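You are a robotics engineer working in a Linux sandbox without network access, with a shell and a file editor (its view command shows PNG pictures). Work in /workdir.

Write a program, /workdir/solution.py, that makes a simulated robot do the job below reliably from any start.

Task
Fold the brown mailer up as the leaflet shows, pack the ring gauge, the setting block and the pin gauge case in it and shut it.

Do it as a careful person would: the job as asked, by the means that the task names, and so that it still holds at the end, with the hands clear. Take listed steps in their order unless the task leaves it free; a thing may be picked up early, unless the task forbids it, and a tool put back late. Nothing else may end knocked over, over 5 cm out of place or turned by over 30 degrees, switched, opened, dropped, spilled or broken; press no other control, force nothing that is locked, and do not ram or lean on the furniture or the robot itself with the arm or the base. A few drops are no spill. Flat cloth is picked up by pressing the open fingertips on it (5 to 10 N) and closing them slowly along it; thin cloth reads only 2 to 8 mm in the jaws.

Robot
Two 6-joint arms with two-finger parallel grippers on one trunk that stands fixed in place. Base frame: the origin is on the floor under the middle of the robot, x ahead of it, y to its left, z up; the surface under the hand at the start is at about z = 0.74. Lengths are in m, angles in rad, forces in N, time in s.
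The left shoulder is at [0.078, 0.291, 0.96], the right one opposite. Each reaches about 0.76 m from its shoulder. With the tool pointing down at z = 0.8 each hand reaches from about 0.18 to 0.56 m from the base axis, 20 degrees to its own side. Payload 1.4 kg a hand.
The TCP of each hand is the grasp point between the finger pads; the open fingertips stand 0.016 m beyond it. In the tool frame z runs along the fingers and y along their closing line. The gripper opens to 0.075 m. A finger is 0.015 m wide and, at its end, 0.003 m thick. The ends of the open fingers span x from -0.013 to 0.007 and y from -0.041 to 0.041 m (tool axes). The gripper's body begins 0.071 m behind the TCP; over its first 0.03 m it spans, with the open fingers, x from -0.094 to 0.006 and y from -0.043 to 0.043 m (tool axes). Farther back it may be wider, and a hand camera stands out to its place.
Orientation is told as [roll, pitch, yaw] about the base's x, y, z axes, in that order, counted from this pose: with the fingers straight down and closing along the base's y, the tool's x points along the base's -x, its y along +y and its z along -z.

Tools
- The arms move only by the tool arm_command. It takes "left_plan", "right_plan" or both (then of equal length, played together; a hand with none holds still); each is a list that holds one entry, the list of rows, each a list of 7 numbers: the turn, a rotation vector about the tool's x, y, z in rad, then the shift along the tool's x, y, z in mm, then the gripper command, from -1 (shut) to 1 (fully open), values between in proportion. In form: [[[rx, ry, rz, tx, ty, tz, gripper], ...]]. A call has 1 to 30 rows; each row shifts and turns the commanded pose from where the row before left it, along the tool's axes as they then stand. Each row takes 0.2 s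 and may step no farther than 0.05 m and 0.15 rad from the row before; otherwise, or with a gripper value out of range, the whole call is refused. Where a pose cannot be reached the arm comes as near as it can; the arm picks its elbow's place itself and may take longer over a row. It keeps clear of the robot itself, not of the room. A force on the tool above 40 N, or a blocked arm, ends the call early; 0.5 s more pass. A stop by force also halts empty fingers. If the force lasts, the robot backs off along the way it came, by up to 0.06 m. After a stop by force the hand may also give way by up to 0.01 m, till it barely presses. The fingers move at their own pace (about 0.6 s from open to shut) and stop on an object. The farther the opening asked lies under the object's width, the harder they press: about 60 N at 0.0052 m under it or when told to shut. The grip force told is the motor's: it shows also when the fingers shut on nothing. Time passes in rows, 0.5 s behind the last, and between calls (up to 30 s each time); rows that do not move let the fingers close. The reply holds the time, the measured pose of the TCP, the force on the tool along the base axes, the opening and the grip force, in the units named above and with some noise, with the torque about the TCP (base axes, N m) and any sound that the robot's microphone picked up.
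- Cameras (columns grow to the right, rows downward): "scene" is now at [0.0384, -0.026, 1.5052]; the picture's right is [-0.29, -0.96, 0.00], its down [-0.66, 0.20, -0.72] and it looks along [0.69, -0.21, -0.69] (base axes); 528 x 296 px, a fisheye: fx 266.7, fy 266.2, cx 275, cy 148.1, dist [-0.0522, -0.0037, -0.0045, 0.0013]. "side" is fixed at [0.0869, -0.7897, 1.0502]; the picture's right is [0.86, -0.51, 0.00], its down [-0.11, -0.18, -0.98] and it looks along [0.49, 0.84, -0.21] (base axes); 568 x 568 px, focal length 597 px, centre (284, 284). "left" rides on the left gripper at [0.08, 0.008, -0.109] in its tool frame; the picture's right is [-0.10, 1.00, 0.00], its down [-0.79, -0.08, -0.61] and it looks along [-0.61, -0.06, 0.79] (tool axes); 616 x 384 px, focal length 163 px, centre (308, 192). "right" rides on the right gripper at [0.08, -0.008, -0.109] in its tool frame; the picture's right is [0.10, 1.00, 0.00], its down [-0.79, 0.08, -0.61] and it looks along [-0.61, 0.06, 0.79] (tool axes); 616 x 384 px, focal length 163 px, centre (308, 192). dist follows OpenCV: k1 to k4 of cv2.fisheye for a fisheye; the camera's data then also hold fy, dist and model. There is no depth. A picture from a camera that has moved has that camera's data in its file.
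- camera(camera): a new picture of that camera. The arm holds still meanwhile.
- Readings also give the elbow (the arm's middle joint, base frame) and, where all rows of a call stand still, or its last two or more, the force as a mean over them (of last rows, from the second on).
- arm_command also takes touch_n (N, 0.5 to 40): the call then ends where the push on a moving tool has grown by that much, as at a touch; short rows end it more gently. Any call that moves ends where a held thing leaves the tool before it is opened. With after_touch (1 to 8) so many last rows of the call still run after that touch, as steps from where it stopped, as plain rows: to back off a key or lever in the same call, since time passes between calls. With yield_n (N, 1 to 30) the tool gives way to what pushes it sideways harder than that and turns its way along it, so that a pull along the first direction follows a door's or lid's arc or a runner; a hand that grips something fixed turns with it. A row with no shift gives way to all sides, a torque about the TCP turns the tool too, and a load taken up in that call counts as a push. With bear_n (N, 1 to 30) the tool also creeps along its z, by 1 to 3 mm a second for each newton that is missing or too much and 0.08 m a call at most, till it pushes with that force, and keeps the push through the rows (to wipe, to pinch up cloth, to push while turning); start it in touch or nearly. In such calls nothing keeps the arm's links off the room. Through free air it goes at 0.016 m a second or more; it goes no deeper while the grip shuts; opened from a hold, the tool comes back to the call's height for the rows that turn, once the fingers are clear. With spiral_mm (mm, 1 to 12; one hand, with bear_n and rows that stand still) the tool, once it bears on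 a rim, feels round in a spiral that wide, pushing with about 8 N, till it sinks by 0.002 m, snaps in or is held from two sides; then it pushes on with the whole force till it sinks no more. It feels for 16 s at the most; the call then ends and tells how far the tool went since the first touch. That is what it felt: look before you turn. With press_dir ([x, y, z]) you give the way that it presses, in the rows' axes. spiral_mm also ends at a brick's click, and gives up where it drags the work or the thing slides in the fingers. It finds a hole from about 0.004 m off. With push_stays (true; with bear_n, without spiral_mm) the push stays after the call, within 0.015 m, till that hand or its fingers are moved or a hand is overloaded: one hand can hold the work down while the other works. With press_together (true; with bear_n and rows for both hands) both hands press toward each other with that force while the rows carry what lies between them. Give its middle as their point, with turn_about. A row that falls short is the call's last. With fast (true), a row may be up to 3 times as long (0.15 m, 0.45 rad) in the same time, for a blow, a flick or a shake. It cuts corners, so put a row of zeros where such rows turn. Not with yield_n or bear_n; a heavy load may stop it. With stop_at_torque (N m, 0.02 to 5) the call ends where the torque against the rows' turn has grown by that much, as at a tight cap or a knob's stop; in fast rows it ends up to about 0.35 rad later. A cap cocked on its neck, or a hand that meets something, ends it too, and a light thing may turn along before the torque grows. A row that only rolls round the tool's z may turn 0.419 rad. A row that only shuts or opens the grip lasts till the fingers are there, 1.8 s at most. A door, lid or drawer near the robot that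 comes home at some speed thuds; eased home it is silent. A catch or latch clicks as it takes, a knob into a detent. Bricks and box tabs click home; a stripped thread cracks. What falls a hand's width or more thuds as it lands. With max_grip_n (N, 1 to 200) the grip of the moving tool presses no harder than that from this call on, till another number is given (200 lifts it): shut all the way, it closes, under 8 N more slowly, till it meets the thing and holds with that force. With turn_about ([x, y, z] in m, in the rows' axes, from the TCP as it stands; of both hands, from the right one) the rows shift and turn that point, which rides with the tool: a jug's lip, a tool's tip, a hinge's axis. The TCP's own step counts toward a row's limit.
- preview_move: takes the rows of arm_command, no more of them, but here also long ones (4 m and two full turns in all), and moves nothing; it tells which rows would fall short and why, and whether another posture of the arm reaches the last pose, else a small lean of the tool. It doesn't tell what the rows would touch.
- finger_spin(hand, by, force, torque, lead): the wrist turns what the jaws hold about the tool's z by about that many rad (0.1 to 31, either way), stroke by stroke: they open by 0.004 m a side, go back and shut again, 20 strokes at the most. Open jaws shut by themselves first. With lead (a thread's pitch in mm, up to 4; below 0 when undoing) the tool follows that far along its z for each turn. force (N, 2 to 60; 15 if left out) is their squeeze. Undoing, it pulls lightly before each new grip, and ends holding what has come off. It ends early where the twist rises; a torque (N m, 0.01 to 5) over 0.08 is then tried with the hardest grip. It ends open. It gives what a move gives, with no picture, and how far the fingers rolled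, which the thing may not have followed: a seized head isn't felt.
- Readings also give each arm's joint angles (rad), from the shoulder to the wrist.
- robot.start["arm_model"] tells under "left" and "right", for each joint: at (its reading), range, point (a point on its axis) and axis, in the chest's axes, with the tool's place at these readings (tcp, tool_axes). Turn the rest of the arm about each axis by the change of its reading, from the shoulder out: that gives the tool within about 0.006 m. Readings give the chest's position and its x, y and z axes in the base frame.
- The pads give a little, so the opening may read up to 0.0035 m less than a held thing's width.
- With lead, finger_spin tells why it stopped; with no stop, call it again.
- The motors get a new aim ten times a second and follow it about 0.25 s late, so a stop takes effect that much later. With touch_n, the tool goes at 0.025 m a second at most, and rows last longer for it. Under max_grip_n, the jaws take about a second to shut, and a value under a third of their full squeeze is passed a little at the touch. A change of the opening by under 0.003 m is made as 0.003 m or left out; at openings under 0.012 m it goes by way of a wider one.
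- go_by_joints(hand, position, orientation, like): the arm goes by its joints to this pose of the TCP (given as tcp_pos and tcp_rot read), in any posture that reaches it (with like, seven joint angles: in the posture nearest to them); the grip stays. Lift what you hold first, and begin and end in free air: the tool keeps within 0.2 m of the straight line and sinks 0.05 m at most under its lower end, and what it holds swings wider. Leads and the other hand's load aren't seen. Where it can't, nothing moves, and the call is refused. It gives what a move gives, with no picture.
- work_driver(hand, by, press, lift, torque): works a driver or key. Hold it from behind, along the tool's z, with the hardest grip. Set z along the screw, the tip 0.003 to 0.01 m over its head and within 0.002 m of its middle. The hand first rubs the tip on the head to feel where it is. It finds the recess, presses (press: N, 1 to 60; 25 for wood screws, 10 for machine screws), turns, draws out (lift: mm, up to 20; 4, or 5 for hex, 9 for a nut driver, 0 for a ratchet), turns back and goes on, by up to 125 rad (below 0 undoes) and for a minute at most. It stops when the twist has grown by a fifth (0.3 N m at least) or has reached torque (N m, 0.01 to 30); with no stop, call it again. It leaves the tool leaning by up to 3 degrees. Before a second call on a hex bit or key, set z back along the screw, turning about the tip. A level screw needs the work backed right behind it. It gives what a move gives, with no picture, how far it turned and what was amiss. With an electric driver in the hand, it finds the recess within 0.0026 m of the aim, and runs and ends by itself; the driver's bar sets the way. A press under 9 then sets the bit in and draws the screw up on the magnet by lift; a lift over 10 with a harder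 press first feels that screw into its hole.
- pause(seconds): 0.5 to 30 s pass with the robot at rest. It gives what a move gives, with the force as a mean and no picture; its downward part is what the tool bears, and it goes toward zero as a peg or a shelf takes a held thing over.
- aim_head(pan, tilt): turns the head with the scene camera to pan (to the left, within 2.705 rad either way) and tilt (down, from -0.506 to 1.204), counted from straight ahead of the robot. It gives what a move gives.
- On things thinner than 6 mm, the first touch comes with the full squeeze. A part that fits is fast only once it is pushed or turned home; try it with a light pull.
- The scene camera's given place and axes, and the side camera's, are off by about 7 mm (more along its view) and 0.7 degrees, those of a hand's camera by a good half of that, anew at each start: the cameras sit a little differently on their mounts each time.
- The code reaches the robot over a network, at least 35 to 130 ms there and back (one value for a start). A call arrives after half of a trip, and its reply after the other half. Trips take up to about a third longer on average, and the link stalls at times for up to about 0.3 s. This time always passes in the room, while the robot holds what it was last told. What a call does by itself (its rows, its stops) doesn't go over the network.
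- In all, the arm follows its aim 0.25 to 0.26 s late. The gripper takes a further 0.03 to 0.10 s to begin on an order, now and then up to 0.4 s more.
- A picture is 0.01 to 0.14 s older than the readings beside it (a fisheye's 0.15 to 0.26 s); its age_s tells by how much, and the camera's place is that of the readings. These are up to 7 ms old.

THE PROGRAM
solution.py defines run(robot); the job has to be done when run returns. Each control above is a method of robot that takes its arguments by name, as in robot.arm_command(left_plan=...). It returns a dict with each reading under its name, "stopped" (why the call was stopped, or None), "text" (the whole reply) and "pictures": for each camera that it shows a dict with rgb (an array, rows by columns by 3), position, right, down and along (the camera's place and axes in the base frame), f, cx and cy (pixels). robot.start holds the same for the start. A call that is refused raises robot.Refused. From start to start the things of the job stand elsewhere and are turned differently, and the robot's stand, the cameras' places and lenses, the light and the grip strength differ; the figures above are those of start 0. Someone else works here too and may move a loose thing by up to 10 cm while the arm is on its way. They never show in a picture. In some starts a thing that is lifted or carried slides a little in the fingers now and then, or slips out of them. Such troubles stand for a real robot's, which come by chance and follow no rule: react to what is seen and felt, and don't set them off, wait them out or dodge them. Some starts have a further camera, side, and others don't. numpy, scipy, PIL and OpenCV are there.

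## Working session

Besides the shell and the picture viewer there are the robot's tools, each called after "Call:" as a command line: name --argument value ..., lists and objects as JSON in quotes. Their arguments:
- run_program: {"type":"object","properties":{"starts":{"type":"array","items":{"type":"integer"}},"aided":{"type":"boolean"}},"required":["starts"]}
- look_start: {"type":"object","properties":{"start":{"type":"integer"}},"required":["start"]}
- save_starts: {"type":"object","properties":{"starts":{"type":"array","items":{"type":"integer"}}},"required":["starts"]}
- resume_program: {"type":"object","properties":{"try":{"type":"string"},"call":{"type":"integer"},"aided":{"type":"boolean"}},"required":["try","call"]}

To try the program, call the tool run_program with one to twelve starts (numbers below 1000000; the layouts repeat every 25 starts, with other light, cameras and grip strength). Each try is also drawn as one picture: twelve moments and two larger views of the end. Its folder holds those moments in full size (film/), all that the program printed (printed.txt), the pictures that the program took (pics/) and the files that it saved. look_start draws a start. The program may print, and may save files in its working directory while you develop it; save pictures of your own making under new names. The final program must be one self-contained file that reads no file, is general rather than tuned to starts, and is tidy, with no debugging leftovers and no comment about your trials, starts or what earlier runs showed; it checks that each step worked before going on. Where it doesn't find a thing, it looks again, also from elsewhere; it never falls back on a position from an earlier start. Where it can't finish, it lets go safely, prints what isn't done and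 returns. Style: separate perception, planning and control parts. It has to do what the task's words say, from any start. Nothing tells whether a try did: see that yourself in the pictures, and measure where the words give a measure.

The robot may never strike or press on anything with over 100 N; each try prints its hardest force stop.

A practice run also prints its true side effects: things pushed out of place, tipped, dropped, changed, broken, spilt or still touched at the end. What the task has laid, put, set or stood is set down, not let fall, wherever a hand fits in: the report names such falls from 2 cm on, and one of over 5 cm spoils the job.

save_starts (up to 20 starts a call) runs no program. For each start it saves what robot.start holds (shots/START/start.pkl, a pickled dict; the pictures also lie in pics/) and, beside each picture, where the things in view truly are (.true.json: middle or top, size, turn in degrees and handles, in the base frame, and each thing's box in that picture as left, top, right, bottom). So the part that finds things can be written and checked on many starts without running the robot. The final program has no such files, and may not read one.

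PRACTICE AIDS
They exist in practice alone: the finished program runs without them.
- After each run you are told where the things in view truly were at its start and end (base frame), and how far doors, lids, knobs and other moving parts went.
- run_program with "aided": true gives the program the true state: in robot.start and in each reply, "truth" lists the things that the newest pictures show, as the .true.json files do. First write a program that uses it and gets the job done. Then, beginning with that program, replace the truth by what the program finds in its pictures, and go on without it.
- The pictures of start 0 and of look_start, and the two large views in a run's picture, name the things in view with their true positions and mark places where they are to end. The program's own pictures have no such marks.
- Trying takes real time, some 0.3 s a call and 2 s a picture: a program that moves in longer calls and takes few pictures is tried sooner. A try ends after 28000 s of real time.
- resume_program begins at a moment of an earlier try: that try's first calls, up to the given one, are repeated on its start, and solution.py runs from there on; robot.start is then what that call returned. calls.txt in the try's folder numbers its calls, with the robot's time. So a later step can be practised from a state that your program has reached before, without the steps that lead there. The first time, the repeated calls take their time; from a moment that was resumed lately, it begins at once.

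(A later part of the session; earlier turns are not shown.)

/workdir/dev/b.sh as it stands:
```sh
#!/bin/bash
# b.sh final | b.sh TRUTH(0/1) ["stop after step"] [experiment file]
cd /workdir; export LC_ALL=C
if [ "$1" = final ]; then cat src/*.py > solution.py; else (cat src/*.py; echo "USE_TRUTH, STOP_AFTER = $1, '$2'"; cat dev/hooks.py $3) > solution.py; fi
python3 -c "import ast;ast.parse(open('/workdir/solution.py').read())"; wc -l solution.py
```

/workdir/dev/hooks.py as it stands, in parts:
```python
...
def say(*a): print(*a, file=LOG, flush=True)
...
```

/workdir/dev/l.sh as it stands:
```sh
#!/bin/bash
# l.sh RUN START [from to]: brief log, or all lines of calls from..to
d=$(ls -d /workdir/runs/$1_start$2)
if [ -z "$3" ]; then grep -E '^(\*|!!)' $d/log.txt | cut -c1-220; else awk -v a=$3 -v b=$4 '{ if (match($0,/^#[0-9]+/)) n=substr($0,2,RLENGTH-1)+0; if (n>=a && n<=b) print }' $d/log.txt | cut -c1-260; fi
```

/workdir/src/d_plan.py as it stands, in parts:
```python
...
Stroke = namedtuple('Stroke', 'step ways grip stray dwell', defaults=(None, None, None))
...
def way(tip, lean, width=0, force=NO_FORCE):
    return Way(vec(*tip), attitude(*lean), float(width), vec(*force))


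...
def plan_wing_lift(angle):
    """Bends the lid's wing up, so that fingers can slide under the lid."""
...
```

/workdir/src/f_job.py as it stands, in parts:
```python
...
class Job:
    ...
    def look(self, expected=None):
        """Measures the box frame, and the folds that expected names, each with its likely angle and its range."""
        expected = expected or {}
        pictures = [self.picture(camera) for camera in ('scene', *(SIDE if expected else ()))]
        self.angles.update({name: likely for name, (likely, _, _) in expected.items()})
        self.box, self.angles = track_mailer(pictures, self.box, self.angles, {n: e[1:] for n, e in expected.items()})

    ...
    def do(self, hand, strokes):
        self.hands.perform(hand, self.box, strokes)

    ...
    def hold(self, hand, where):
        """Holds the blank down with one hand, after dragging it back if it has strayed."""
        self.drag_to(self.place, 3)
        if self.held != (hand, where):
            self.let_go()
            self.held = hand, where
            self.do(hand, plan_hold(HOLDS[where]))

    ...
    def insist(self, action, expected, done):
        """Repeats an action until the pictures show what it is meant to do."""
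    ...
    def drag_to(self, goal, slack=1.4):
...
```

```bash
cd /workdir && cat src/e_control.py
```

```text
# ----------------------------------------------------------------------------------------------------------------
# Control
# ----------------------------------------------------------------------------------------------------------------

JOINT_FRICTION = vec(0.3, 0.95, 0.75, 0.75, 0.6, 0.45)      # degrees that a joint trails its command
JOINT_STIFFNESS = vec(76, 76, 76, 11, 11.5, 10)             # N m per rad
ROW_SHIFT, ROW_TURN, CALL_ROWS = 49, 0.147, 30


class Arm:
    """Turns the true poses wanted of one hand into rows for its soft, slightly misread joints."""

    def __init__(self, hand, calibration, reply):
        self.hand, self.calibration = hand, calibration
        self.contact = FINGERTIP
        self.restart(reply, 1000 * reply[hand + '_width'])

    @property
    def offsets(self):
        return self.calibration.offsets[self.hand]

    def true_tcp(self, reply):
        return forward(self.hand, read_joints(reply, self.hand) + self.offsets)

    def restart(self, reply, width):
        """Takes the measured pose as the commanded one, as the robot does after a stop."""
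        tcp = self.true_tcp(reply)
        self.command = read_tcp(reply, self.hand)
        self.aim = Way(tcp.point(FINGERTIP), tcp.R, width)
        self.lead = np.zeros(6)

    def give(self, q, force):
        """How far the joints give under a force at the point of contact."""
        if not force.any():
            return np.zeros(6)
        tip = forward(self.hand, q).point(self.contact)
        levers = [(forward(self.hand, q + 0.01 * e).point(self.contact) - tip) / np.radians(0.01) for e in np.eye(6)]
        return np.degrees(np.array(levers) @ force / 1000 / JOINT_STIFFNESS)

    def row(self, way):
        q = way.joints(self.hand)[0]
        self.lead = np.clip(self.lead + 2 * (q - self.aim.joints(self.hand)[0]), -JOINT_FRICTION, JOINT_FRICTION)
        step = self.command.inverse().then(forward(self.hand, q - self.offsets + self.lead + self.give(q, way.force)))
        spin = Rotation.from_matrix(step.R).as_rotvec()
        part = 1 / max(1, np.linalg.norm(step.p) / ROW_SHIFT, np.linalg.norm(spin) / ROW_TURN)
        self.command, self.aim = self.command.then(nudge(part * np.r_[step.p, np.degrees(spin)])), way
        return [float(v) for v in (*(part * spin), *(part * step.p), np.clip(2 * way.width / OPEN - 1, -1, 1))]


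class Hands:
    """Moves both hands along waypoints in the table frame."""

    def __init__(self, robot, calibration):
        self.robot, self.reply = robot, robot.start
        self.arms = {hand: Arm(hand, calibration, self.reply) for hand in SIDE}
        self.carrying = None
        self.clicks = 0

    def aim(self, hand):
        return self.arms[hand].aim

    def tip(self, hand):
        return self.arms[hand].true_tcp(self.reply).point(FINGERTIP)

    def tips(self):
        return {hand: self.tip(hand) for hand in SIDE}

    def width(self, hand):
        return 1000 * self.reply[hand + '_width']

    def grips(self, hand, width):
        return abs(self.width(hand) + 1 - width) < 5 and self.reply[hand + '_grip_force'] > 10

    def sample(self, goals, step):
        """Splits a list of goals, each with a waypoint for every moving hand, into steps of one row."""
        last = {hand: self.aim(hand) for hand in goals[0]}
        path = []
        for goal in goals:
            goal, count = {hand: way.within_reach(hand) for hand, way in goal.items()}, 1
            for hand in goal:
                a, b = last[hand], goal[hand]
                spin = np.degrees(Rotation.from_matrix(a.R.T @ b.R).magnitude())
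                count = max(count, np.linalg.norm(b.tip - a.tip) / step, spin / min(6, 2 + step / 4),
                            np.linalg.norm(b.force - a.force) / 3, abs(b.width - a.width) / step / 2)
            count = int(np.ceil(count - 1e-6))
            path += [{hand: last[hand].toward(goal[hand], (i + 1) / count).within_reach(hand) for hand in goal}
                     for i in range(count)]
            last = goal
        return path

    def move(self, ways, step=30, grip=None):
        """Passes the waypoints of one or both hands together, at most step mm a row. The other hand keeps pressing."""
        path = self.sample([dict(zip(ways, goal)) for goal in zip(*ways.values())], step)
        holding = {hand: self.aim(hand) for hand in SIDE if hand not in ways and self.aim(hand).force.any()}
        while path:
            try:
                done = self.play(path[:CALL_ROWS], {'max_grip_n': grip} if grip else {})
            finally:
                if any(not self.aim(hand).force.any() for hand in holding):
                    self.play(self.sample([holding], 10)[:CALL_ROWS], {})
            path = path[done:] and self.sample(path[done:], step)

    def play(self, path, options):
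        """Makes one call and tells how many of its rows are done. A stop slackens both arms."""
        plans = {hand + '_plan': [[self.arms[hand].row(point[hand]) for point in path]] for hand in path[0]}
        self.reply = self.robot.arm_command(**plans, **options)
        self.clicks += self.reply['text'].count('click')
        stopped = self.reply['stopped'] or ('out of reach' if 'out of reach' in self.reply['text'] else '')
        if not stopped:
            return len(path)
        row = re.search(r'row (\d+)', stopped)
        done = int(row.group(1)) if row else len(path)
        for hand in SIDE:
            self.restart(hand, path[done - 1].get(hand, self.aim(hand)).width)
        if 'left the tool' not in stopped:
            raise Mishap('a move fell short: ' + stopped)
        if self.carrying:
            (name, _, _), self.carrying = self.carrying, None
            raise Mishap(f'the {name} slipped out of the fingers')
        return done

    def restart(self, hand, width):
        """Commands the pose that a hand is in, since a stop leaves its command unknown."""
        reply = self.reply
        self.arms[hand].restart(reply, width)
        with suppress(self.robot.Refused):
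            self.reply = self.robot.go_by_joints(hand=hand, position=list(reply[hand + '_tcp_pos']),
                                                 orientation=list(reply[hand + '_tcp_rot']), like=list(reply[hand + '_joint angles']))

    def follow(self, ways, step, axes=(1, 1, 1)):
        """Like move, but adds to each waypoint what the tip missed the ones before by."""
        bias = {hand: np.zeros(3) for hand in ways}
        for goal in zip(*ways.values()):
            self.move({hand: [way.shifted(*bias[hand])] for hand, way in zip(ways, goal)}, step)
            for hand, way in zip(ways, goal):
                bias[hand] += 0.8 * (way.tip - self.tip(hand)) * axes
                bias[hand] /= max(1, np.linalg.norm(bias[hand]) / 22)

    def perform(self, hand, frame, strokes):
        """Plays strokes that are told for the left hand in a frame."""
        for stroke in strokes:
            self.move({hand: [way.for_hand(hand).out_of(frame) for way in stroke.ways]}, stroke.step, stroke.grip)
            if stroke.stray and np.linalg.norm(self.tip(hand) - self.aim(hand).tip) > stroke.stray:
                raise Mishap('the finger slipped off the card')
            if stroke.dwell:
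                self.robot.pause(seconds=stroke.dwell)

    def back_off(self, hand):
        """Stops pressing, opens the jaws and draws the fingers out the way they point."""
        arm = self.arms[hand]
        arm.contact, tcp = FINGERTIP, arm.true_tcp(self.reply)
        here = Way(tcp.point(FINGERTIP), tcp.R, arm.aim.width)
        free = here.opened(OPEN).shifted(0, 0, (OPEN - self.width(hand)) / 2 * abs(tcp.R[2, 1]))
        self.move({hand: [here, free]}, 8, 200)
        if here.tip[2] < 120:
            away = free.shifted(*(-45 * tcp.R[:, 2]))
            self.move({hand: [away, away.shifted(0, 0, max(0, 120 - away.tip[2]))]}, 12)
```

```bash
cd /workdir && dev/l.sh 113 35 | head -60; echo; dev/l.sh 113 35 100 125
```

```text
* == find the mailer (resume at 0; 0 s real)
* blank (300 16 -12) bench (204 648 -654 546) places (313 0 0) (375 0 0) offsets (-1 0 0 0 1 3) (2 -1 2 -5 2 2)
* == clear the gauges out of the way (resume at 43; 70 s real)
* locate pin gauge case (305 -404 146) err (-3 2 0)
* locate setting block (460 270 4) err (1 -4 1)
* locate ring gauge (480 156 0) err (-2 -3 5)
* locate setting block (474 362 11) err (3 -4 1)
* locate ring gauge (567 318 0) err (0 -9 3)
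* look #82 1s box (300 16 -12) err(2 0 0)
* == raise the back wall (resume at 82; 126 s real)
* look #86 1s box (307 10 -7) err(0 0 -1)
* look #88 1s box (315 1 0) err(2 -1 -1)
* look #91 1s box (315 1 0) err(2 0 -1)
* look #103 2s box (315 2 0) err(3 0 -1) Lw=24/23
* look #106 1s box (316 3 0) err(3 2 -1)
!! #112 ['stopped in row 3 (right hand): the force on the tool passed its limit at 40 N (the readings are from after the stop); the commanded pose is ']
* PRINT Trying again: a move fell short: stopped in row 3 (right hand): the force on the tool passed its limit at 40 N (the readings are from after the stop); the commanded pose is now the measured one
* look #124 2s box (307 -7 -9) err(4 2 0) B=-1/-0? Lid=0/-0? Lw=35/33?
* look #128 1s box (308 -3 -4) err(4 0 -1)
* look #130 1s box (309 0 0) err(4 -1 -1)
* look #133 1s box (309 0 0) err(2 1 -1)
* look #145 3s box (310 -1 -2) err(2 1 0) B=33/33 Lid=0/2? Lw=36/36?
* look #148 1s box (311 -1 -2) err(2 1 0)
* look #159 2s box (309 0 -1) err(-1 3 -1) B=54/55? Lid=0/1?
* == raise the front wall (resume at 159; 351 s real)
* look #162 1s box (309 1 -1) err(0 2 -1)
* look #166 1s box (330 -1 -1) err(1 0 0)
* look #168 1s box (359 0 0) err(2 -1 -1)
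* look #170 1s box (372 1 0) err(3 -2 0)
* look #173 1s box (373 1 0) err(1 0 0)
* look #176 2s box (373 1 0) err(1 1 0) B=49/55?
* look #190 3s box (376 0 0) err(0 0 0) F=41/41
* look #193 1s box (375 0 0) err(0 0 0)
* look #205 3s box (376 0 0) err(1 2 -1) F=82/85?
* == crease the back wall (resume at 205; 477 s real)
* look #219 2s box (375 1 1) err(1 2 -1) B=87/86? Lid=1/2? Lbe=0/-12 Lw=36/26 Rbe=0/-12
* == fold the left ears in (resume at 219; 548 s real)
* look #230 2s box (375 1 1) err(-2 3 -2) B=61/51? Lbe=97/92 Lw=36/26 Rbe=0/-9
* look #241 2s box (375 1 1) err(-2 3 -1) F=69/70? Lfe=99/91 Lw=36/26 Rbe=0/-9
* == fold the right ears in (resume at 241; 621 s real)
* look #244 1s box (375 2 1) err(-1 1 -1) Lfe=99/91 Lw=36/26 Rbe=0/-9
* look #257 3s box (375 1 0) err(-2 2 0) B=61/52? Lfe=99/91 Lw=36/26? Rbe=90/92
* look #268 2s box (375 1 0) err(1 2 0) F=67/69? Lfe=99/91 Lw=36/26? Rfe=95/94
* == stand the back wall upright (resume at 268; 709 s real)
* look #287 3s box (375 1 0) err(-1 1 0) F=89/86 B=86/92 Lfe=99/91? Lw=36/26
* == bend the lid out of the way (resume at 287; 765 s real)
* look #298 3s box (380 3 -2) err(-2 -1 0) B=87/92 Lid=-14/-19? Lfe=99/91? Lw=3/4
* == lock the left side wall (resume at 298; 822 s real)
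* look #304 3s box (380 3 -2) err(-1 0 -1) F=85/86? B=81/82? Lid=-17/-19? Lfe=99/91
* look #314 2s box (379 3 -2) err(0 2 -1) Lfe=99/91? Lt=10/30 Li=27/4
!! #327 ['heard: click, click']
* look #333 2s box (381 6 -2) err(-5 1 0) Lfe=99/90 Lo=89/90 Lt=99/93 Li=100/87
* == lock the right side wall (resume at 333; 977 s real)
* look #339 1s box (381 7 -2) err(0 0 0)
* look #347 2s box (381 8 -2) err(0 -1 0) Rt=10/28 Ri=19/1
!! #355 ['heard: click, click']
* look #364 3s box (382 8 -1) err(-1 0 -1) Ro=91/90? Rt=97/94 Ri=90/86?
* == pack the setting block (resume at 364; 1083 s real)
* look #368 1s box (382 8 -1) err(-1 1 -1)
* locate setting block (474 362 5) err (3 -3 -5)

#100 | l12 (0 240 120) e(-3 0 0) F(3 -1 0) w70
* look #103 2s box (315 2 0) err(3 0 -1) Lw=24/23
#104 | r9 (189 -6 58) e(1 2 1) F(0 -1 -1) w0   >> box=(316 3 0)
#105 | r13 (0 -240 120) e(-1 1 0) F(-1 1 -1) w70
* look #106 1s box (316 3 0) err(3 2 -1)
#107 | r13 (0 10 12) e(-4 -2 -3) F(0 0 2) w0
#108 | r7 (0 10 7) e(-4 -8 -2) F(-1 -3 25) w0
#109 | l16 (200 185 30) e(-1 -1 0) F(-4 -2 1) w0
#110 | l9 (200 122 10) e(-2 4 -5) F(3 2 -2) w0   >> Lw=28
#111 | l7 (199 82 22) e(0 11 -5) F(4 5 -3) w0   >> B=4 Lid=1 Lw=51 box=(316 3 -1)
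#112 | l30 (86 70 135) e(115 20 -114) F(-3 1 0) w0 a(4 -4 9)   >> F=1 B=2 Lid=2 Rfe=1 Ro=1 Lo=-1 Lw=32 box=(316 -6 -7)t1
!! #112 ['stopped in row 3 (right hand): the force on the tool passed its limit at 40 N (the readings are from after the stop); the commanded pose is ']
#115 | r6 (0 10 7) e(-2 -10 -1) F(-3 -4 22) w0   >> box=(317 -9 -9)
* PRINT Trying again: a move fell short: stopped in row 3 (right hand): the force on the tool passed its limit at 40 N (the readings are from after the stop); the commanded pose is now the measured one
#116 | l6 (201 91 53) e(-5 4 -11) F(2 0 -2) w74   >> B=8 Lid=2 Lw=69
#117 | l8 (193 128 120) e(-1 0 0) F(-2 -1 -1) w75   >> B=0 Lw=33
#118 | l14 (-3 240 120) e(0 0 0) F(3 1 0) w72
#119 | r11 (-2 0 11) e(7 1 3) F(0 0 -2) w75   >> Lid=0 box=(307 -7 -9)
#120 | r10 (-10 -20 120) e(2 1 2) F(0 0 -2) w75
#121 | r8 (3 -240 120) e(0 -1 -2) F(-1 0 -1) w69
* look #124 2s box (307 -7 -9) err(4 2 0) B=-1/-0? Lid=0/-0? Lw=35/33?
#125 | l9 (20 135 10) e(-3 1 -2) F(0 0 2) w0 | r9 (20 -135 10) e(-4 -2 -3) F(0 0 2) w0
```

```bash
cd /workdir && dev/l.sh 113 37 | head -40; echo; dev/l.sh 113 37 90 105; cat dev/hooks.py
```

```text
* == find the mailer (resume at 0; 0 s real)
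* blank (431 38 -1) bench (252 744 -618 582) places (335 0 0) (375 0 0) offsets (0 0 0 1 1 -1) (1 -1 1 -1 3 0)
* == clear the gauges out of the way (resume at 43; 74 s real)
* locate pin gauge case (401 -362 45) err (1 0 -2)
* locate setting block (325 373 64) err (0 0 1)
* locate ring gauge (601 238 0) err (-5 -1 23)
* locate ring gauge (606 316 0) err (-4 -2 21)
* look #66 1s box (431 38 -1) err(4 0 0)
* == raise the back wall (resume at 66; 106 s real)
* look #70 1s box (413 30 -1) err(5 -1 0)
* look #72 1s box (389 23 -2) err(1 -2 1)
* look #74 1s box (366 14 -1) err(3 -1 0)
* look #76 1s box (344 5 0) err(3 -1 0)
* look #78 1s box (332 1 -1) err(4 -2 0)
* look #81 1s box (332 1 -1) err(4 0 0)
* look #93 3s box (332 1 -1) err(4 0 0) Lw=20/20
* look #96 1s box (333 2 -1) err(3 0 0)
!! #101 ['stopped in row 7 (right hand): the force on the tool passed its limit at 40 N (the readings are from after the stop); the commanded pose is ']
* PRINT Trying again: a move fell short: stopped in row 7 (right hand): the force on the tool passed its limit at 40 N (the readings are from after the stop); the commanded pose is now the measured one
* look #113 3s box (326 -4 -9) err(3 0 0) B=1/-0? Lid=0/0? Lw=33/33?
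* look #117 1s box (329 -3 -5) err(4 0 0)
* look #119 1s box (332 0 -2) err(4 -2 1)
* look #122 1s box (332 0 -1) err(4 1 0)
* look #134 3s box (333 -1 -3) err(4 2 0) B=30/30 Lid=0/2? Lw=38/40?
* look #137 1s box (334 -1 -3) err(3 2 0)
* look #148 2s box (332 0 -2) err(1 3 0) B=55/56? Lid=-1/1?
* == raise the front wall (resume at 148; 344 s real)
* look #151 1s box (333 1 -2) err(1 2 0)
* look #155 1s box (351 0 -2) err(1 0 0)
* look #157 1s box (374 -1 -1) err(1 -1 1)
* look #160 1s box (374 -1 -1) err(3 1 0)
* look #163 2s box (374 -1 -1) err(0 1 0) B=51/50?
* look #177 2s box (379 -2 0) err(3 2 0) F=38/39
* look #180 1s box (379 -2 0) err(3 1 0)
* look #192 3s box (380 -1 0) err(2 0 0) F=80/85?
* == crease the back wall (resume at 192; 462 s real)
* look #206 2s box (379 0 0) err(1 2 1) B=88/87? Lid=0/2? Lbe=0/-13 Lw=38/25 Rbe=0/-13
* == fold the left ears in (resume at 206; 538 s real)
* look #217 2s box (379 0 0) err(-1 4 0) B=59/53? Lbe=97/93 Rbe=0/-9
* look #228 2s box (379 0 0) err(-1 3 0) F=68/69? Lfe=99/93 Rbe=0/-9

#90 | l12 (0 240 120) e(-1 0 -1) F(3 0 -2) w70
* look #93 3s box (332 1 -1) err(4 0 0) Lw=20/20
#94 | r9 (190 -6 58) e(-1 1 -1) F(-1 1 -2) w0   >> box=(333 2 -1)
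#95 | r13 (0 -240 120) e(-1 0 -1) F(4 0 -1) w70
* look #96 1s box (333 2 -1) err(3 0 0)
#97 | r13 (0 10 12) e(-4 -1 -2) F(1 0 2) w0
#98 | r7 (0 10 7) e(-5 -5 -1) F(-3 -4 26) w0
#99 | l16 (200 185 30) e(-1 2 0) F(-6 -2 1) w0
#100 | l9 (200 122 10) e(0 5 -4) F(4 1 -2) w0   >> Lw=29
#101 | l7 (199 82 22) e(2 18 -9) F(2 1 0) w0   >> Lw=26 box=(334 -6 -8)
!! #101 ['stopped in row 7 (right hand): the force on the tool passed its limit at 40 N (the readings are from after the stop); the commanded pose is ']
#104 | r6 (0 10 7) e(-3 -5 -1) F(-4 -3 21) w0
* PRINT Trying again: a move fell short: stopped in row 7 (right hand): the force on the tool passed its limit at 40 N (the readings are from after the stop); the commanded pose is now the measured one
#105 | l6 (202 100 44) e(-1 2 -6) F(0 0 -1) w75   >> B=8 Lid=3 Lw=67 box=(334 -6 -9)


# ---- development hooks (never part of the final program) ----
import pickle, glob, os, sys, time, traceback
FINE = False
LOG = open('log.txt', 'w')
def say(*a): print(*a, file=LOG, flush=True)
TRUE = {'front wall': 'front', 'back wall': 'back', 'lid': 'lid', 'tuck flap': 'tuck'}
SHORT = {'front': 'F', 'back': 'B', 'lid': 'Lid', 'tuck': 'T'}
for _s in SIDE:
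    for _t, _n, _k in [('front ear', 'front ear', 'fe'), ('back ear', 'back ear', 'be'), ('outer wall', 'outer', 'o'), ('wall top', 'ridge', 't'), ('inner wall', 'inner', 'i'), ('lid wing', 'wing', 'w')]:
        TRUE[f'{_s} {_t}'] = f'{_s} {_n}'; SHORT[f'{_s} {_n}'] = _s[0].upper() + _k
def things(tr): return tr['things'] if isinstance(tr, dict) else tr
def ints(v): return '(' + ' '.join('%.0f' % (x + 0.0) for x in np.round(v) + 0.0) + ')'
def enc(v):
    if isinstance(v, tuple) and hasattr(v, '_fields'): return ('@', type(v).__name__, [enc(x) for x in v])
    if isinstance(v, dict): return {k: enc(x) for k, x in v.items()}
    if isinstance(v, (list, tuple)): return type(v)(enc(x) for x in v)
    return v
def dec(v):
    if isinstance(v, tuple) and len(v) == 3 and isinstance(v[0], str) and v[0] == '@': return globals()[v[1]](*[dec(x) for x in v[2]])
    if isinstance(v, dict): return {k: dec(x) for k, x in v.items()}
    if isinstance(v, (list, tuple)): return type(v)(dec(x) for x in v)
    return v
def fields(o, skip): return {k: enc(v) for k, v in o.__dict__.items() if k not in skip and not callable(v)}

class Spy:
    def __init__(s, robot):
        s.robot, s.start, s.Refused = robot, robot.start, robot.Refused
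        s.n = 0; s.ang = {}; s.when = {}; s.true = None; s.items = {}; s.G = None; s.shown = {}; s.pics = []; s.job = None; s.z = (0, 0)
        s.see(robot.start)
    def pose(s): return flat_pose((s.G or TABLE).then(flat_frame(*s.true)))
    def item(s, name):
        t = s.items[name]; return (s.G or TABLE).then(Frame(to_table(t['centre']) - [0, 0, 8], turn(2, t['yaw'])))
    def see(s, r):
        if not r.get('truth'): return ''
        T = {t['name']: t for t in things(r['truth'])}; out = []
        for n, k in TRUE.items():
            if 'brown mailer ' + n in T: s.ang[k] = T['brown mailer ' + n]['now']; s.when[k] = s.n
        s.items.update({n: T[n] for n in GAUGES if n in T})
        m = T.get('brown mailer'); now = {SHORT[k]: ('%.1f' % v if FINE else '%.0f' % (round(v) + 0.0)) for k, v in s.ang.items()}
        if m:
            s.true = vec(m['centre'][0] * 1000, m['centre'][1] * 1000, (m['yaw'] + 180) % 180 - 90)
            now['box'] = ints(s.pose()) + ('' if m['tilt'] < 1 else 't%.0f' % m['tilt'])
        now.update({n.split()[0]: ints([*s.item(n).p, t['yaw'], t['tilt']]) for n, t in s.items.items()})
        out = ['%s=%s' % (k, v) for k, v in now.items() if s.shown.get(k, '0') != v]; s.shown = now
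        return '   >> ' + ' '.join(out) if out else ''
    def __getattr__(s, name):
        def call(**k):
            try: r = getattr(s.robot, name)(**k)
            except s.Refused as e: say('!! refused', name, e); raise
            finally: s.n += 1
            news = s.see(r); s.last = r
            if name == 'arm_command':
                line = ''
                for h in SIDE:
                    if h + '_plan' in k:
                        A = s.job.hands.arms[h]; box = s.job.box or TABLE; tip = A.true_tcp(r).point(FINGERTIP)
                        tilt = np.degrees(Rotation.from_matrix(box.R.T @ A.true_tcp(r).R @ A.aim.R.T @ box.R).as_rotvec())
                        line += ' | %s%d %s e%s F%s w%.0f' % (h[0], len(k[h + '_plan'][0]), ints(box.local(A.aim.tip)), ints((tip - A.aim.tip) @ box.R), ints(r[h + '_wrist_force']), 1000 * r[h + '_width']) + (' a' + ints(tilt) if np.abs(tilt).max() > 2.5 else '')
                say('#%d' % s.n + line + news)
                odd = [l for l in r['text'].split('\n') if l and not l.startswith(('time', 'left_', 'right_', 'chest', 'head pan', 'left joints', 'right joints', 'truth', 'stops so far'))]
                if odd or r['stopped']: say('!! #%d' % s.n, [o[:140] for o in odd])
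            elif name == 'camera':
                if news: say('#%d pic %s' % (s.n, k['camera']) + news)
                s.pics.append(dict(n=s.n, cam=k['camera'], pic=r['pictures'][k['camera']], reply={a: b for a, b in {**s.job.hands.reply, **r}.items() if a != 'pictures'}))
            return r
        return call

class DevJob(Job):
    def __init__(s, robot):
        super().__init__(robot); robot.job = s; s.looks = []
    def survey(s):
        super().survey(); spy = s.robot
        if spy.true is not None: spy.G = s.box.then(flat_frame(*spy.true).inverse())
        say('* blank', ints(flat_pose(s.box)), 'bench', ints(s.bench), 'places', *[ints(flat_pose(p)) for p in s.places], 'offsets', *[ints(o) for o in s.calibration.offsets.values()])
    def look(s, expected=None, **k):
        spy = s.robot; before = dict(box=enc(s.box), angles=dict(s.angles), expected=expected, first=len(spy.pics), kw=k); t = time.time()
        result = super().look(expected, **k); line = '* look #%d %.0fs' % (spy.n, time.time() - t)
        if spy.true is not None:
            line += ' box %s err%s' % (ints(spy.pose()), ints(flat_pose(s.box) - spy.pose()))
            line += ''.join(' %s=%.0f/%s' % (SHORT[n], s.angles[n], '%.0f' % spy.ang.get(n, 0) + '?' * (spy.when.get(n, 0) < spy.n - 2)) for n in FLAT if n in (expected or {}) or abs(s.angles[n] - spy.ang.get(n, 0)) > 8)
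            s.looks.append(dict(before, last=len(spy.pics), pose=spy.pose(), true=dict(spy.ang), fresh=[n for n in FLAT if spy.when.get(n, 0) >= spy.n - 2], n=spy.n, step=s.step_name, items={n: enc(spy.item(n)) for n in spy.items}))
            if USE_TRUTH: s.box = flat_frame(*spy.pose()); s.angles.update({n: a for n, a in spy.ang.items() if spy.when[n] >= spy.n - 2})
        else: line += ' box %s' % ints(flat_pose(s.box)) + ''.join(' %s=%.0f' % (SHORT[n], s.angles[n]) for n in expected or {})
        say(line); return result
    def locate(s, name, *a, **k):
        result = super().locate(name, *a, **k); spy = s.robot
        if name in spy.items and name in s.gauges: say('* locate', name, ints(flat_pose(s.gauges[name])), 'err', ints((flat_pose(s.gauges[name]) - flat_pose(spy.item(name)) + [0, 0, 90]) % [1e9, 1e9, 180] * [0, 0, 1] - [0, 0, 90] + (s.gauges[name].p - spy.item(name).p) * [1, 1, 0]))
        return result
    def seek_in_tray(s, name, camera):
        found = super().seek_in_tray(name, camera); spy = s.robot
        if found or camera != 'scene': say('* tray', camera, name, found and ints(flat_pose(s.box.inverse().then(found))), 'true', name in spy.items and ints(flat_pose(flat_frame(*spy.pose()).inverse().then(spy.item(name)))))
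        return found
    def state(s):
        spy = s.robot
        return dict(job=fields(s, ('robot', 'calibration', 'hands', 'looks')), cal=fields(s.calibration, ('sights',)), hands=fields(s.hands, ('robot', 'reply', 'arms')),
                    arms={h: fields(A, ('calibration',)) for h, A in s.hands.arms.items()}, spy=fields(spy, ('robot', 'start', 'Refused', 'pics', 'job', 'last')),
                    time=s.hands.reply['time'], q=np.r_[s.hands.reply['left_joint angles'], s.hands.reply['right_joint angles']])
    def restore(s, st):
        s.__dict__.update(dec(st['job'])); s.calibration.__dict__.update(dec(st['cal'])); s.hands.__dict__.update(dec(st['hands'])); s.robot.__dict__.update(dec(st['spy']))
        for h, A in s.hands.arms.items(): A.__dict__.update(dec(st['arms'][h]))

_print = print
def print(*a, **k):
    _print(*a, **k)
    if 'file' not in k: say('* PRINT', *a)

def run(robot):
    spy = Spy(robot); job = DevJob(spy); states = []; first = 0; t0 = time.time()
    if robot.start['time'] > 0:
        q = np.r_[robot.start['left_joint angles'], robot.start['right_joint angles']]
        for f in sorted(glob.glob('/workdir/runs/*/marks.pkl'))[::-1]:
            found = [st for st in pickle.load(open(f, 'rb')) if abs((st['time'] or robot.start['time']) - robot.start['time']) < 15 and np.abs(st['q'] - q).max() < 0.004]
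            if found: job.restore(found[-1]); first = [n for n, _ in job.steps()].index(found[-1]['done']) + 1; say('* restored', f, first); break
        else: raise RuntimeError('no state')
    try:
        for name, step in [('experiment', lambda: experiment(job))] if 'experiment' in globals() else job.steps()[first:]:
            job.step_name = name; say('* == %s (resume at %d; %.0f s real)' % (name, spy.n, time.time() - t0))
            try: step()
            except (Trouble, robot.Refused) as trouble:
                print(f'Could not {name}: {trouble}'); job.picture('scene'); job.give_up() if hasattr(job, 'give_up') else job.recover(); return
            states.append(dict(job.state(), done=name))
            if name == STOP_AFTER: break
        print('DONE')
    except Exception: say('* CRASH', traceback.format_exc()); raise
    finally:
        say('* end', spy.n, ' '.join('%s=%.0f' % (SHORT[k], v) for k, v in spy.ang.items()))
        pickle.dump(states, open('marks.pkl', 'wb'))
        pickle.dump(dict(pics=spy.pics, looks=job.looks, cal=fields(job.calibration, ('sights',))), open('looks.pkl', 'wb'))
TRIES, MISHAPS = 3, 2
```

```bash
cd /workdir && for d in runs/1[01]*_start*; do f=$d/log.txt; [ -f $f ] || continue; n=$(grep -c '(199 82 22)' $f); [ $n -gt 0 ] && { echo "== $d"; grep -B4 -A1 '(199 82 22)' $f | grep -v -e '(200 185 30)' -e '(0 10 12)' | cut -c1-150 | head -5; }; done
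```

```text
== runs/106_start1
#120 | r7 (0 10 7) e(-5 -5 -1) F(-2 -4 25) w0
#122 | l9 (200 122 10) e(-1 4 -4) F(1 2 -1) w0   >> Lw=26
#123 | l7 (199 82 22) e(1 10 -4) F(3 5 -2) w0   >> B=4 Lw=51 box=(306 2 -2)
#124 | l30 (86 70 135) e(-2 6 -7) F(5 2 -2) w0   >> B=82 Lid=6 Lw=25 box=(307 2 -3)
== runs/106_start18
#103 | r13 (0 10 11) e(-1 -2 -2) F(-1 0 1) w0
#104 | r7 (0 10 6) e(-4 -4 0) F(-2 -4 25) w0
#106 | l9 (200 122 10) e(-4 3 -5) F(2 2 -1) w0   >> Lw=29
#107 | l7 (199 82 22) e(0 9 -6) F(3 5 -2) w0   >> B=4 Lw=51 Lid=1 box=(237 -4 -2)
#108 | l30 (86 70 135) e(-2 5 -7) F(4 2 -1) w0   >> B=81 Lw=25 Lid=6 box=(237 -5 -3)
== runs/106_start5
#115 | r7 (0 10 7) e(-8 -8 -3) F(-2 -3 25) w0
#117 | l9 (200 122 10) e(0 5 -4) F(-3 2 2) w0   >> Lw=28
#118 | l7 (199 82 22) e(5 9 0) F(0 4 1) w0   >> B=5 Lid=1 Lw=50 box=(312 -67 -1)
#119 | l30 (86 70 135) e(-3 6 -6) F(6 1 -2) w0   >> B=81 Lid=6 Lw=24 box=(312 -68 -2)
== runs/106_start7
#105 | r7 (0 10 7) e(-6 -5 -1) F(-2 -3 23) w0
#107 | l9 (200 122 10) e(0 5 -3) F(3 2 -1) w0   >> Lw=26
#108 | l7 (199 82 22) e(3 7 -3) F(6 5 -3) w0   >> B=4 Lw=50 Lid=1 box=(337 0 0)
#109 | l30 (86 70 135) e(1 4 -7) F(7 2 -1) w0   >> B=81 Lw=24 Lid=6 box=(338 -1 -1)
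== runs/110_start28
#93 | r7 (0 10 7) e(-5 -7 -1) F(-1 -2 25) w0
#95 | l9 (200 122 10) e(-1 4 -4) F(5 3 -2) w0   >> Lw=28
#96 | l7 (199 82 22) e(0 9 -4) F(5 5 -4) w0   >> B=4 Lid=1 Lw=50 box=(333 1 -2)
#97 | l30 (86 70 135) e(115 20 -115) F(1 0 0) w0 a(4 -4 9)   >> F=1 B=1 Lw=34 box=(333 -3 -9)
--
== runs/110_start29
#95 | r7 (0 10 7) e(-6 -6 -2) F(-2 -1 23) w0
#97 | l9 (200 122 10) e(0 5 -4) F(6 2 -3) w0   >> Lw=26
#98 | l7 (199 82 22) e(1 9 -5) F(5 4 -3) w0   >> B=4 Lw=50 Lid=1
#99 | l30 (86 70 135) e(0 6 -6) F(6 2 -2) w0   >> B=79 Lw=24 Lid=6 box=(338 1 0)
== runs/110_start31
#85 | r7 (0 10 7) e(-6 -4 -3) F(-5 -4 24) w0
#87 | l9 (200 122 10) e(-2 -1 -4) F(4 1 -2) w0   >> Lw=31 setting=(592 159 0 -145 0)
#88 | l7 (199 82 22) e(1 9 -6) F(-2 4 0) w0   >> B=5 Lid=1 Lw=51
#89 | l30 (86 70 135) e(7 15 -8) F(6 7 0) w0   >> B=77 Lid=6 Lw=30 box=(338 -1 -3)
== runs/110_start34
#107 | r7 (0 10 7) e(-4 -6 0) F(-3 -4 25) w0
#109 | l9 (200 122 10) e(-2 3 -5) F(0 1 -1) w0   >> Lw=28
#110 | l7 (199 82 22) e(1 9 -4) F(-1 5 -1) w0   >> Lw=51 B=4 Lid=1 box=(308 3 -1)
#111 | l30 (86 70 135) e(-2 4 -5) F(4 1 -1) w0   >> Lw=25 B=81 Lid=6 box=(309 2 -2)
== runs/110_start39
#107 | r7 (0 10 7) e(-4 -7 -2) F(-3 -4 26) w0
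#109 | l9 (200 122 10) e(-2 1 -4) F(4 2 -1) w0
#110 | l7 (199 82 22) e(0 10 -7) F(6 5 -3) w0   >> B=5 Lid=1 Lw=50
#111 | l30 (86 70 135) e(6 17 -12) F(5 7 -1) w0 a(3 0 2)   >> B=80 Lid=6 Lw=31 box=(349 1 -3)
== runs/113_start35
#108 | r7 (0 10 7) e(-4 -8 -2) F(-1 -3 25) w0
#110 | l9 (200 122 10) e(-2 4 -5) F(3 2 -2) w0   >> Lw=28
#111 | l7 (199 82 22) e(0 11 -5) F(4 5 -3) w0   >> B=4 Lid=1 Lw=51 box=(316 3 -1)
#112 | l30 (86 70 135) e(115 20 -114) F(-3 1 0) w0 a(4 -4 9)   >> F=1 B=2 Lid=2 Rfe=1 Ro=1 Lo=-1 Lw=32 box=(316 -6 -7)t1
--
== runs/113_start36
#112 | r7 (0 10 7) e(-7 -7 -1) F(-4 -3 29) w0
#114 | l9 (200 122 10) e(0 3 -2) F(1 2 0) w0   >> Lw=28
#115 | l7 (199 82 22) e(2 9 -3) F(1 5 -1) w0   >> B=4 Lw=50 Lid=1
#116 | l30 (86 70 135) e(0 4 -7) F(4 2 -2) w0   >> B=81 Lw=24 Lid=6 box=(299 -29 0)
== runs/113_start37
#98 | r7 (0 10 7) e(-5 -5 -1) F(-3 -4 26) w0
#100 | l9 (200 122 10) e(0 5 -4) F(4 1 -2) w0   >> Lw=29
#101 | l7 (199 82 22) e(2 18 -9) F(2 1 0) w0   >> Lw=26 box=(334 -6 -8)
!! #101 ['stopped in row 7 (right hand): the force on the tool passed its limit at 40 N (the readings are from after the stop); the commanded pose is 
--
== runs/113_start38
#132 | r7 (0 10 7) e(-4 -5 -1) F(-3 -3 25) w0   >> box=(335 -14 1)
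#134 | l9 (200 122 10) e(-1 5 -4) F(3 3 -2) w0   >> Lw=26
#135 | l7 (199 82 22) e(2 11 -4) F(4 4 -3) w0   >> B=4 Lw=50 Lid=1 box=(335 -14 0)
#136 | l30 (86 70 135) e(-2 5 -8) F(5 1 0) w0   >> B=81 Lw=24 Lid=6 box=(336 -14 0)
== runs/113_start40
#110 | r7 (0 10 7) e(-5 -5 -2) F(-2 -3 24) w0
#112 | l9 (200 122 10) e(-2 4 -4) F(6 3 -3) w0   >> Lw=27
#113 | l7 (199 82 22) e(0 11 -6) F(4 4 -3) w0   >> B=3 Lw=50 box=(334 -5 0)
#114 | l30 (86 70 135) e(0 5 -7) F(5 2 -1) w0   >> B=81 Lw=25 Lid=6 box=(336 -6 -2)
== runs/113_start41
#128 | r7 (0 10 7) e(-5 -7 -1) F(0 -3 25) w0
#130 | l9 (200 122 10) e(0 9 -3) F(4 3 0) w0   >> Lw=21
#131 | l7 (199 82 22) e(2 10 -4) F(0 5 -1) w0   >> B=3 Lw=50 box=(334 -8 1)
#132 | l30 (86 70 135) e(0 5 -6) F(4 3 -1) w0   >> B=80 Lid=6 Lw=24 box=(335 -8 0)
```

```bash
cd /workdir && ls runs/113_start35 runs/113_start35/film; cat src/b_model.py
```

```text
runs/113_start35:
calls.txt
film
film.png
log.txt
looks.pkl
marks.pkl
pics
printed.txt
solution.py

runs/113_start35/film:
00_0s.png
01_114s.png
02_206s.png
03_342s.png
04_530s.png
05_637s.png
06_763s.png
07_812s.png
08_870s.png
09_959s.png
10_991s.png
11_1039s.png


# ----------------------------------------------------------------------------------------------------------------
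# Shapes of the mailer, the gauges, the leaflet and the robot, as convex solids
# ----------------------------------------------------------------------------------------------------------------

CARD = 2.8
HINGE_Z = CARD / 2
GAUGE_HEIGHT = 16


class Solid(namedtuple('Solid', 'corners planes')):
    """A convex body: its corners, and the planes n.x + d = 0 that bound it."""

    @staticmethod
    def around(corners):
        corners = np.array(corners, float)
        return Solid(corners, np.unique(ConvexHull(corners).equations.round(5), axis=0))

    @staticmethod
    def prism(outline, low, high):
        return Solid.around([(x, y, z) for x, y in outline for z in (low, high)])

    def distance(self, points):
        """How far points lie outside (near corners a little too low)."""
        return (points @ self.planes[:, :3].T + self.planes[:, 3]).max(-1)


def rectangle(x0, x1, y0, y1):
    return [(x0, y0), (x1, y0), (x1, y1), (x0, y1)]


def circle(x, radius, corners=12):
    return [(x + radius * cos(a), radius * sin(a)) for a in np.arange(0, 360, 360 / corners)]


Panel = namedtuple('Panel', 'parent hinge axis outline solid')


def cut_blank():
    """The panels of the flat blank. Each turns about a hinge on its parent, positive toward the box's inside."""
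    tuck = [(253.5, 88), (303, 88), (316, 83), (321, 70)]
    panels = {'base': (None, (0, 0), (1, 0), rectangle(-61.5, 61.5, -103.3, 103.3)),
              'front': ('base', (-61.5, 0), (0, 1), rectangle(-134.5, -61.5, -100, 100)),
              'back': ('base', (61.5, 0), (0, -1), rectangle(61.5, 134.6, -100, 100)),
              'lid': ('back', (134.6, 0), (0, -1), rectangle(134.6, 253.5, -92, 92)),
              'tuck': ('lid', (253.5, 0), (0, -1), tuck + [(x, -y) for x, y in tuck[::-1]])}
    ear = [(63.5, 100), (134.5, 100), (131.5, 136), (117, 159.5), (67, 159.5), (63.5, 156)]
    wing = [(136.5, 92), (246, 92), (223, 157.5), (189, 157.5), (165, 142), (148, 124), (140, 111), (136.5, 100)]
    for hand, s in SIDE.items():
        for name, parent, outline in (
                ('front ear', 'front', [(-x, y) for x, y in ear]), ('back ear', 'back', ear), ('wing', 'lid', wing),
                ('outer', 'base', rectangle(-63, 63, 103.3, 176.3)),
                ('ridge', f'{hand} outer', rectangle(-60, 60, 176.3, 183.1)),
                ('inner', f'{hand} ridge', [(-59.5, 183.1), (59.5, 183.1), (55.5, 254), (-55.5, 254)])):
            panels[f'{hand} {name}'] = (parent, (0, s * outline[0][1]), (s, 0), [(x, s * y) for x, y in outline])
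    return {name: Panel(parent, vec(*hinge, HINGE_Z), vec(*axis, 0), np.array(outline), Solid.prism(outline, 0, CARD))
            for name, (parent, hinge, axis, outline) in panels.items()}


PANELS = cut_blank()
FLAT = {name: 0.0 for name in PANELS if name != 'base'}


def panel_frames(box, angles):
    frames = {'base': box}
    for name in FLAT:
        panel = PANELS[name]
        fold = cv2.Rodrigues(np.radians(angles[name]) * panel.axis)[0]
        frames[name] = frames[panel.parent].then(Frame(panel.hinge - fold @ panel.hinge, fold))
    return frames


def blank_distance(points):
    """How far points on the table, in the box frame, lie outside the flat blank."""
    return np.min([panel.solid.distance(points * [1, 1, 0] + [0, 0, HINGE_Z]) for panel in PANELS.values()], 0)


def blank_outline(spacing=5):
    """Points along the cut edge of the flat blank, with their outward directions."""
    points, normals = [], []
    for panel in PANELS.values():
        for a, b in zip(panel.outline, np.roll(panel.outline, -1, 0)):
            count = int(np.linalg.norm(b - a) / spacing)
            normal = vec(b[1] - a[1], a[0] - b[0], 0) / np.linalg.norm(b - a)
            points += [vec(*(a + (b - a) * (k + 0.5) / count), CARD) for k in range(count)]
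            normals += [normal * np.sign(normal[:2] @ (a - panel.outline.mean(0)))] * count
    points, normals = np.array(points), np.array(normals)
    free = blank_distance(points + 6 * normals) > 3
    return points[free], normals[free]


OUTLINE, OUTWARD = blank_outline()

Gauge = namedtuple('Gauge', 'length width solid margin')


def gauge(length, width, outline):
    solid = Solid.prism(outline, 0, GAUGE_HEIGHT)
    return Gauge(length, width, solid, Solid.around(solid.corners * [1 + 12 / length, 1 + 12 / width, 1.1]))


GAUGES = {'setting block': gauge(60, 28, rectangle(-30, 30, -14, 14)), 'ring gauge': gauge(52, 52, circle(0, 26.3, 16)),
          'pin gauge case': gauge(85, 40, rectangle(-42.5, 42.5, -20, 20))}
HALO = Solid.prism(circle(0, 70, 8), 0, GAUGE_HEIGHT).corners

TABLE_WIDTH = 1200
LEAFLET = Solid.around([(x, y, z) for x, z in ((0, 0), (170, 295), (250, 0)) for y in (-225, 225)])

FINGER = Solid.around([(x, y, z) for x, thick, z in ((8, 4, 17), (-8, 4, 17), (8, 24, -64), (-92, 24, -64),
                                                     (-92, 24, -52), (-36, 9, -16)) for y in (-1, thick)])
HAND_BODY = [Solid.prism(rectangle(-96, 8, -46, 46), -92, -66), Solid.prism(circle(-44, 34), -200, -88)]
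HAND_CAMERA = Solid.prism(rectangle(-15, 100, -24, 24), -140, -98)
LINK_SOLIDS = [Solid.prism(circle(0, 50, 8), -45, length + 45) for length in LINKS[1:]]
BEAM = Solid.prism(rectangle(-100, 165, -420, 420), 100, 160)


def robot_solids(hand, q, width, with_camera):
    """One arm as a list of frames and solids."""
    tcp, ends = forward(hand, q), skeleton(hand, q)
    parts = [(tcp.then(Frame(vec(0, s * width / 2, 0), np.diag([1, s, 1]))), FINGER) for s in (1, -1)]
    parts += [(tcp, solid) for solid in HAND_BODY + [HAND_CAMERA] * with_camera]
    for a, b, solid in zip(ends, ends[1:], LINK_SOLIDS):
        along = b - a
        parts.append((Frame(a, turn(2, atan2(along[1], along[0])) @ turn(1, atan2(np.hypot(*along[:2]), along[2]))), solid))
    return parts
```

```bash
cd /workdir && cat > dev/x_back.py <<'EOF'

FINE = True
def experiment(job):
    job.drag_to(job.places[0])
    def lift_wing():
        job.hold('right', 'lid')
        job.do('left', plan_wing_lift(job.angles['left wing']))
    job.insist(lift_wing, {'left wing': (24, 0, 45)}, lambda: job.angles['left wing'] >= 12)
    job.hold('right', 'base against the back')
    for out, z, x in ((54, 9, 200), (44, 10, 200), (62, 9, 200), (48, 10, 215), (54, 14, 200)):
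        say('* variant', out, z, x)
        lean = (180, out, 10)
        job.do('left', [Stroke(30, [way((190, 200, 80), (180, 40, 15)), way((x, 185, 30), lean)]),
            Stroke(10, [way((x, 175, 11), lean), way((x, 122, z), lean)])])
        for y in (108, 98, 90, 82, 74):
            job.do('left', [Stroke(7, [way((x, y, z), lean)])])
        job.do('left', [Stroke(10, [way((x, 180, z+3), lean)])])
        job.look()
EOF
dev/b.sh 0 "" dev/x_back.py
```

```text
2074 solution.py
```

Call:
resume_program --try "113_start37" --call 66 --aided true

```text
start 37: the program ran to its end; ended at 216 s after 77 calls; force stops 0; side effects: mailer is still touched; picture: runs/114_start37/film.png
truly, at the start (base frame, m): brown mailer middle [0.433, 0.038, 0.741], turned -91.0 degrees; ring gauge middle [0.609, 0.238, 0.748], turned 157.0 degrees; brown mailer inside top [0.437, 0.038, 0.743], turned -91.0 degrees; setting block middle [0.328, 0.373, 0.748], turned 63.0 degrees; pin gauge case middle [0.402, -0.363, 0.748], turned -133.0 degrees; brown mailer left front ear middle [0.339, 0.168, 0.741], turned to -0.0 degrees (shut 90.0, open 0.0); brown mailer left wall top middle [0.437, 0.218, 0.741], turned to 0.0 degrees (shut 90.0, open 0.0); brown mailer left inner wall middle [0.437, 0.257, 0.741], turned to 0.0 degrees (shut 90.0, open 0.0); brown mailer left outer wall middle [0.436, 0.178, 0.741], turned to 0.0 degrees (shut 90.0, open 0.0); brown mailer right front ear middle [0.333, -0.087, 0.741], turned to -0.0 degrees (shut 90.0, open 0.0); brown mailer front wall middle [0.335, 0.04, 0.741], turned to 0.0 degrees (shut 90.0, open 0.0); brown mailer right outer wall middle [0.43, -0.102, 0.741], turned to -0.0 degrees (shut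 90.0, open 0.0); brown mailer left back ear middle [0.532, 0.164, 0.741], turned to 0.0 degrees (shut 90.0, open 0.0); brown mailer right wall top middle [0.429, -0.142, 0.741], turned to 0.0 degrees (shut 90.0, open 0.0); brown mailer right inner wall middle [0.428, -0.181, 0.741], turned to 0.0 degrees (shut 90.0, open 0.0); brown mailer back wall middle [0.531, 0.036, 0.741], turned to -0.0 degrees (shut 90.0, open 0.0)
truly, at the end (base frame, m): brown mailer middle [0.339, 0.001, 0.741], turned -92.0 degrees; ring gauge middle [0.612, 0.317, 0.748], turned 159.0 degrees; brown mailer inside top [0.343, 0.001, 0.743], turned -92.0 degrees; setting block middle [0.328, 0.373, 0.748], turned 63.0 degrees; pin gauge case middle [0.402, -0.363, 0.748], turned -133.0 degrees; brown mailer left lid wing middle [0.537, 0.109, 0.757], turned to 33.6 degrees (shut 90.0, open 0.0); brown mailer front wall middle [0.241, 0.005, 0.742], turned to 0.0 degrees (shut 90.0, open 0.0); brown mailer back wall middle [0.437, -0.002, 0.741], turned to 0.0 degrees (shut 90.0, open 0.0); brown mailer left back ear middle [0.44, 0.126, 0.742], turned to 0.1 degrees (shut 90.0, open 0.0); brown mailer left outer wall middle [0.344, 0.141, 0.741], turned to 0.0 degrees (shut 90.0, open 0.0); brown mailer right outer wall middle [0.334, -0.138, 0.742], turned to 0.1 degrees (shut 90.0, open 0.0); brown mailer left front ear middle [0.247, 0.132, 0.742], turned to 0.0 degrees (shut 90.0, open 0.0); brown mailer right front ear middle [0.238, -0.123, 0.742], turned to 0.0 degrees (shut 90.0, open 0.0); brown mailer right back ear middle [0.431, -0.129, 0.742], turned to 0.0 degrees (shut 90.0, open 0.0); brown mailer left wall top middle [0.345, 0.181, 0.742], turned to 0.1 degrees (shut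 90.0, open 0.0); brown mailer right wall top middle [0.333, -0.178, 0.742], turned to 0.1 degrees (shut 90.0, open 0.0)
truly, parts that move: brown mailer left front ear turns from 90 (shut) to 0 (open) degrees: -0 at the start, -0 to -0 on the way, 0 at the end; brown mailer left wall top turns from 90 (shut) to 0 (open) degrees: 0 at the start, 0 to 0.1 on the way, 0.1 at the end; brown mailer left inner wall turns from 90 (shut) to 0 (open) degrees: 0 at the start, 0 to 0 on the way, -0 at the end; brown mailer left outer wall turns from 90 (shut) to 0 (open) degrees: 0 at the start, 0 to 0 on the way, 0 at the end; brown mailer right front ear turns from 90 (shut) to 0 (open) degrees: -0 at the start, -0 to -0 on the way, 0 at the end; brown mailer front wall turns from 90 (shut) to 0 (open) degrees: 0 at the start, 0 to 0 on the way, 0 at the end; brown mailer right outer wall turns from 90 (shut) to 0 (open) degrees: -0 at the start, -0 to 0.1 on the way, 0.1 at the end; brown mailer left back ear turns from 90 (shut) to 0 (open) degrees: 0 at the start, 0 to 0.1 on the way, 0.1 at the end
DONE
```

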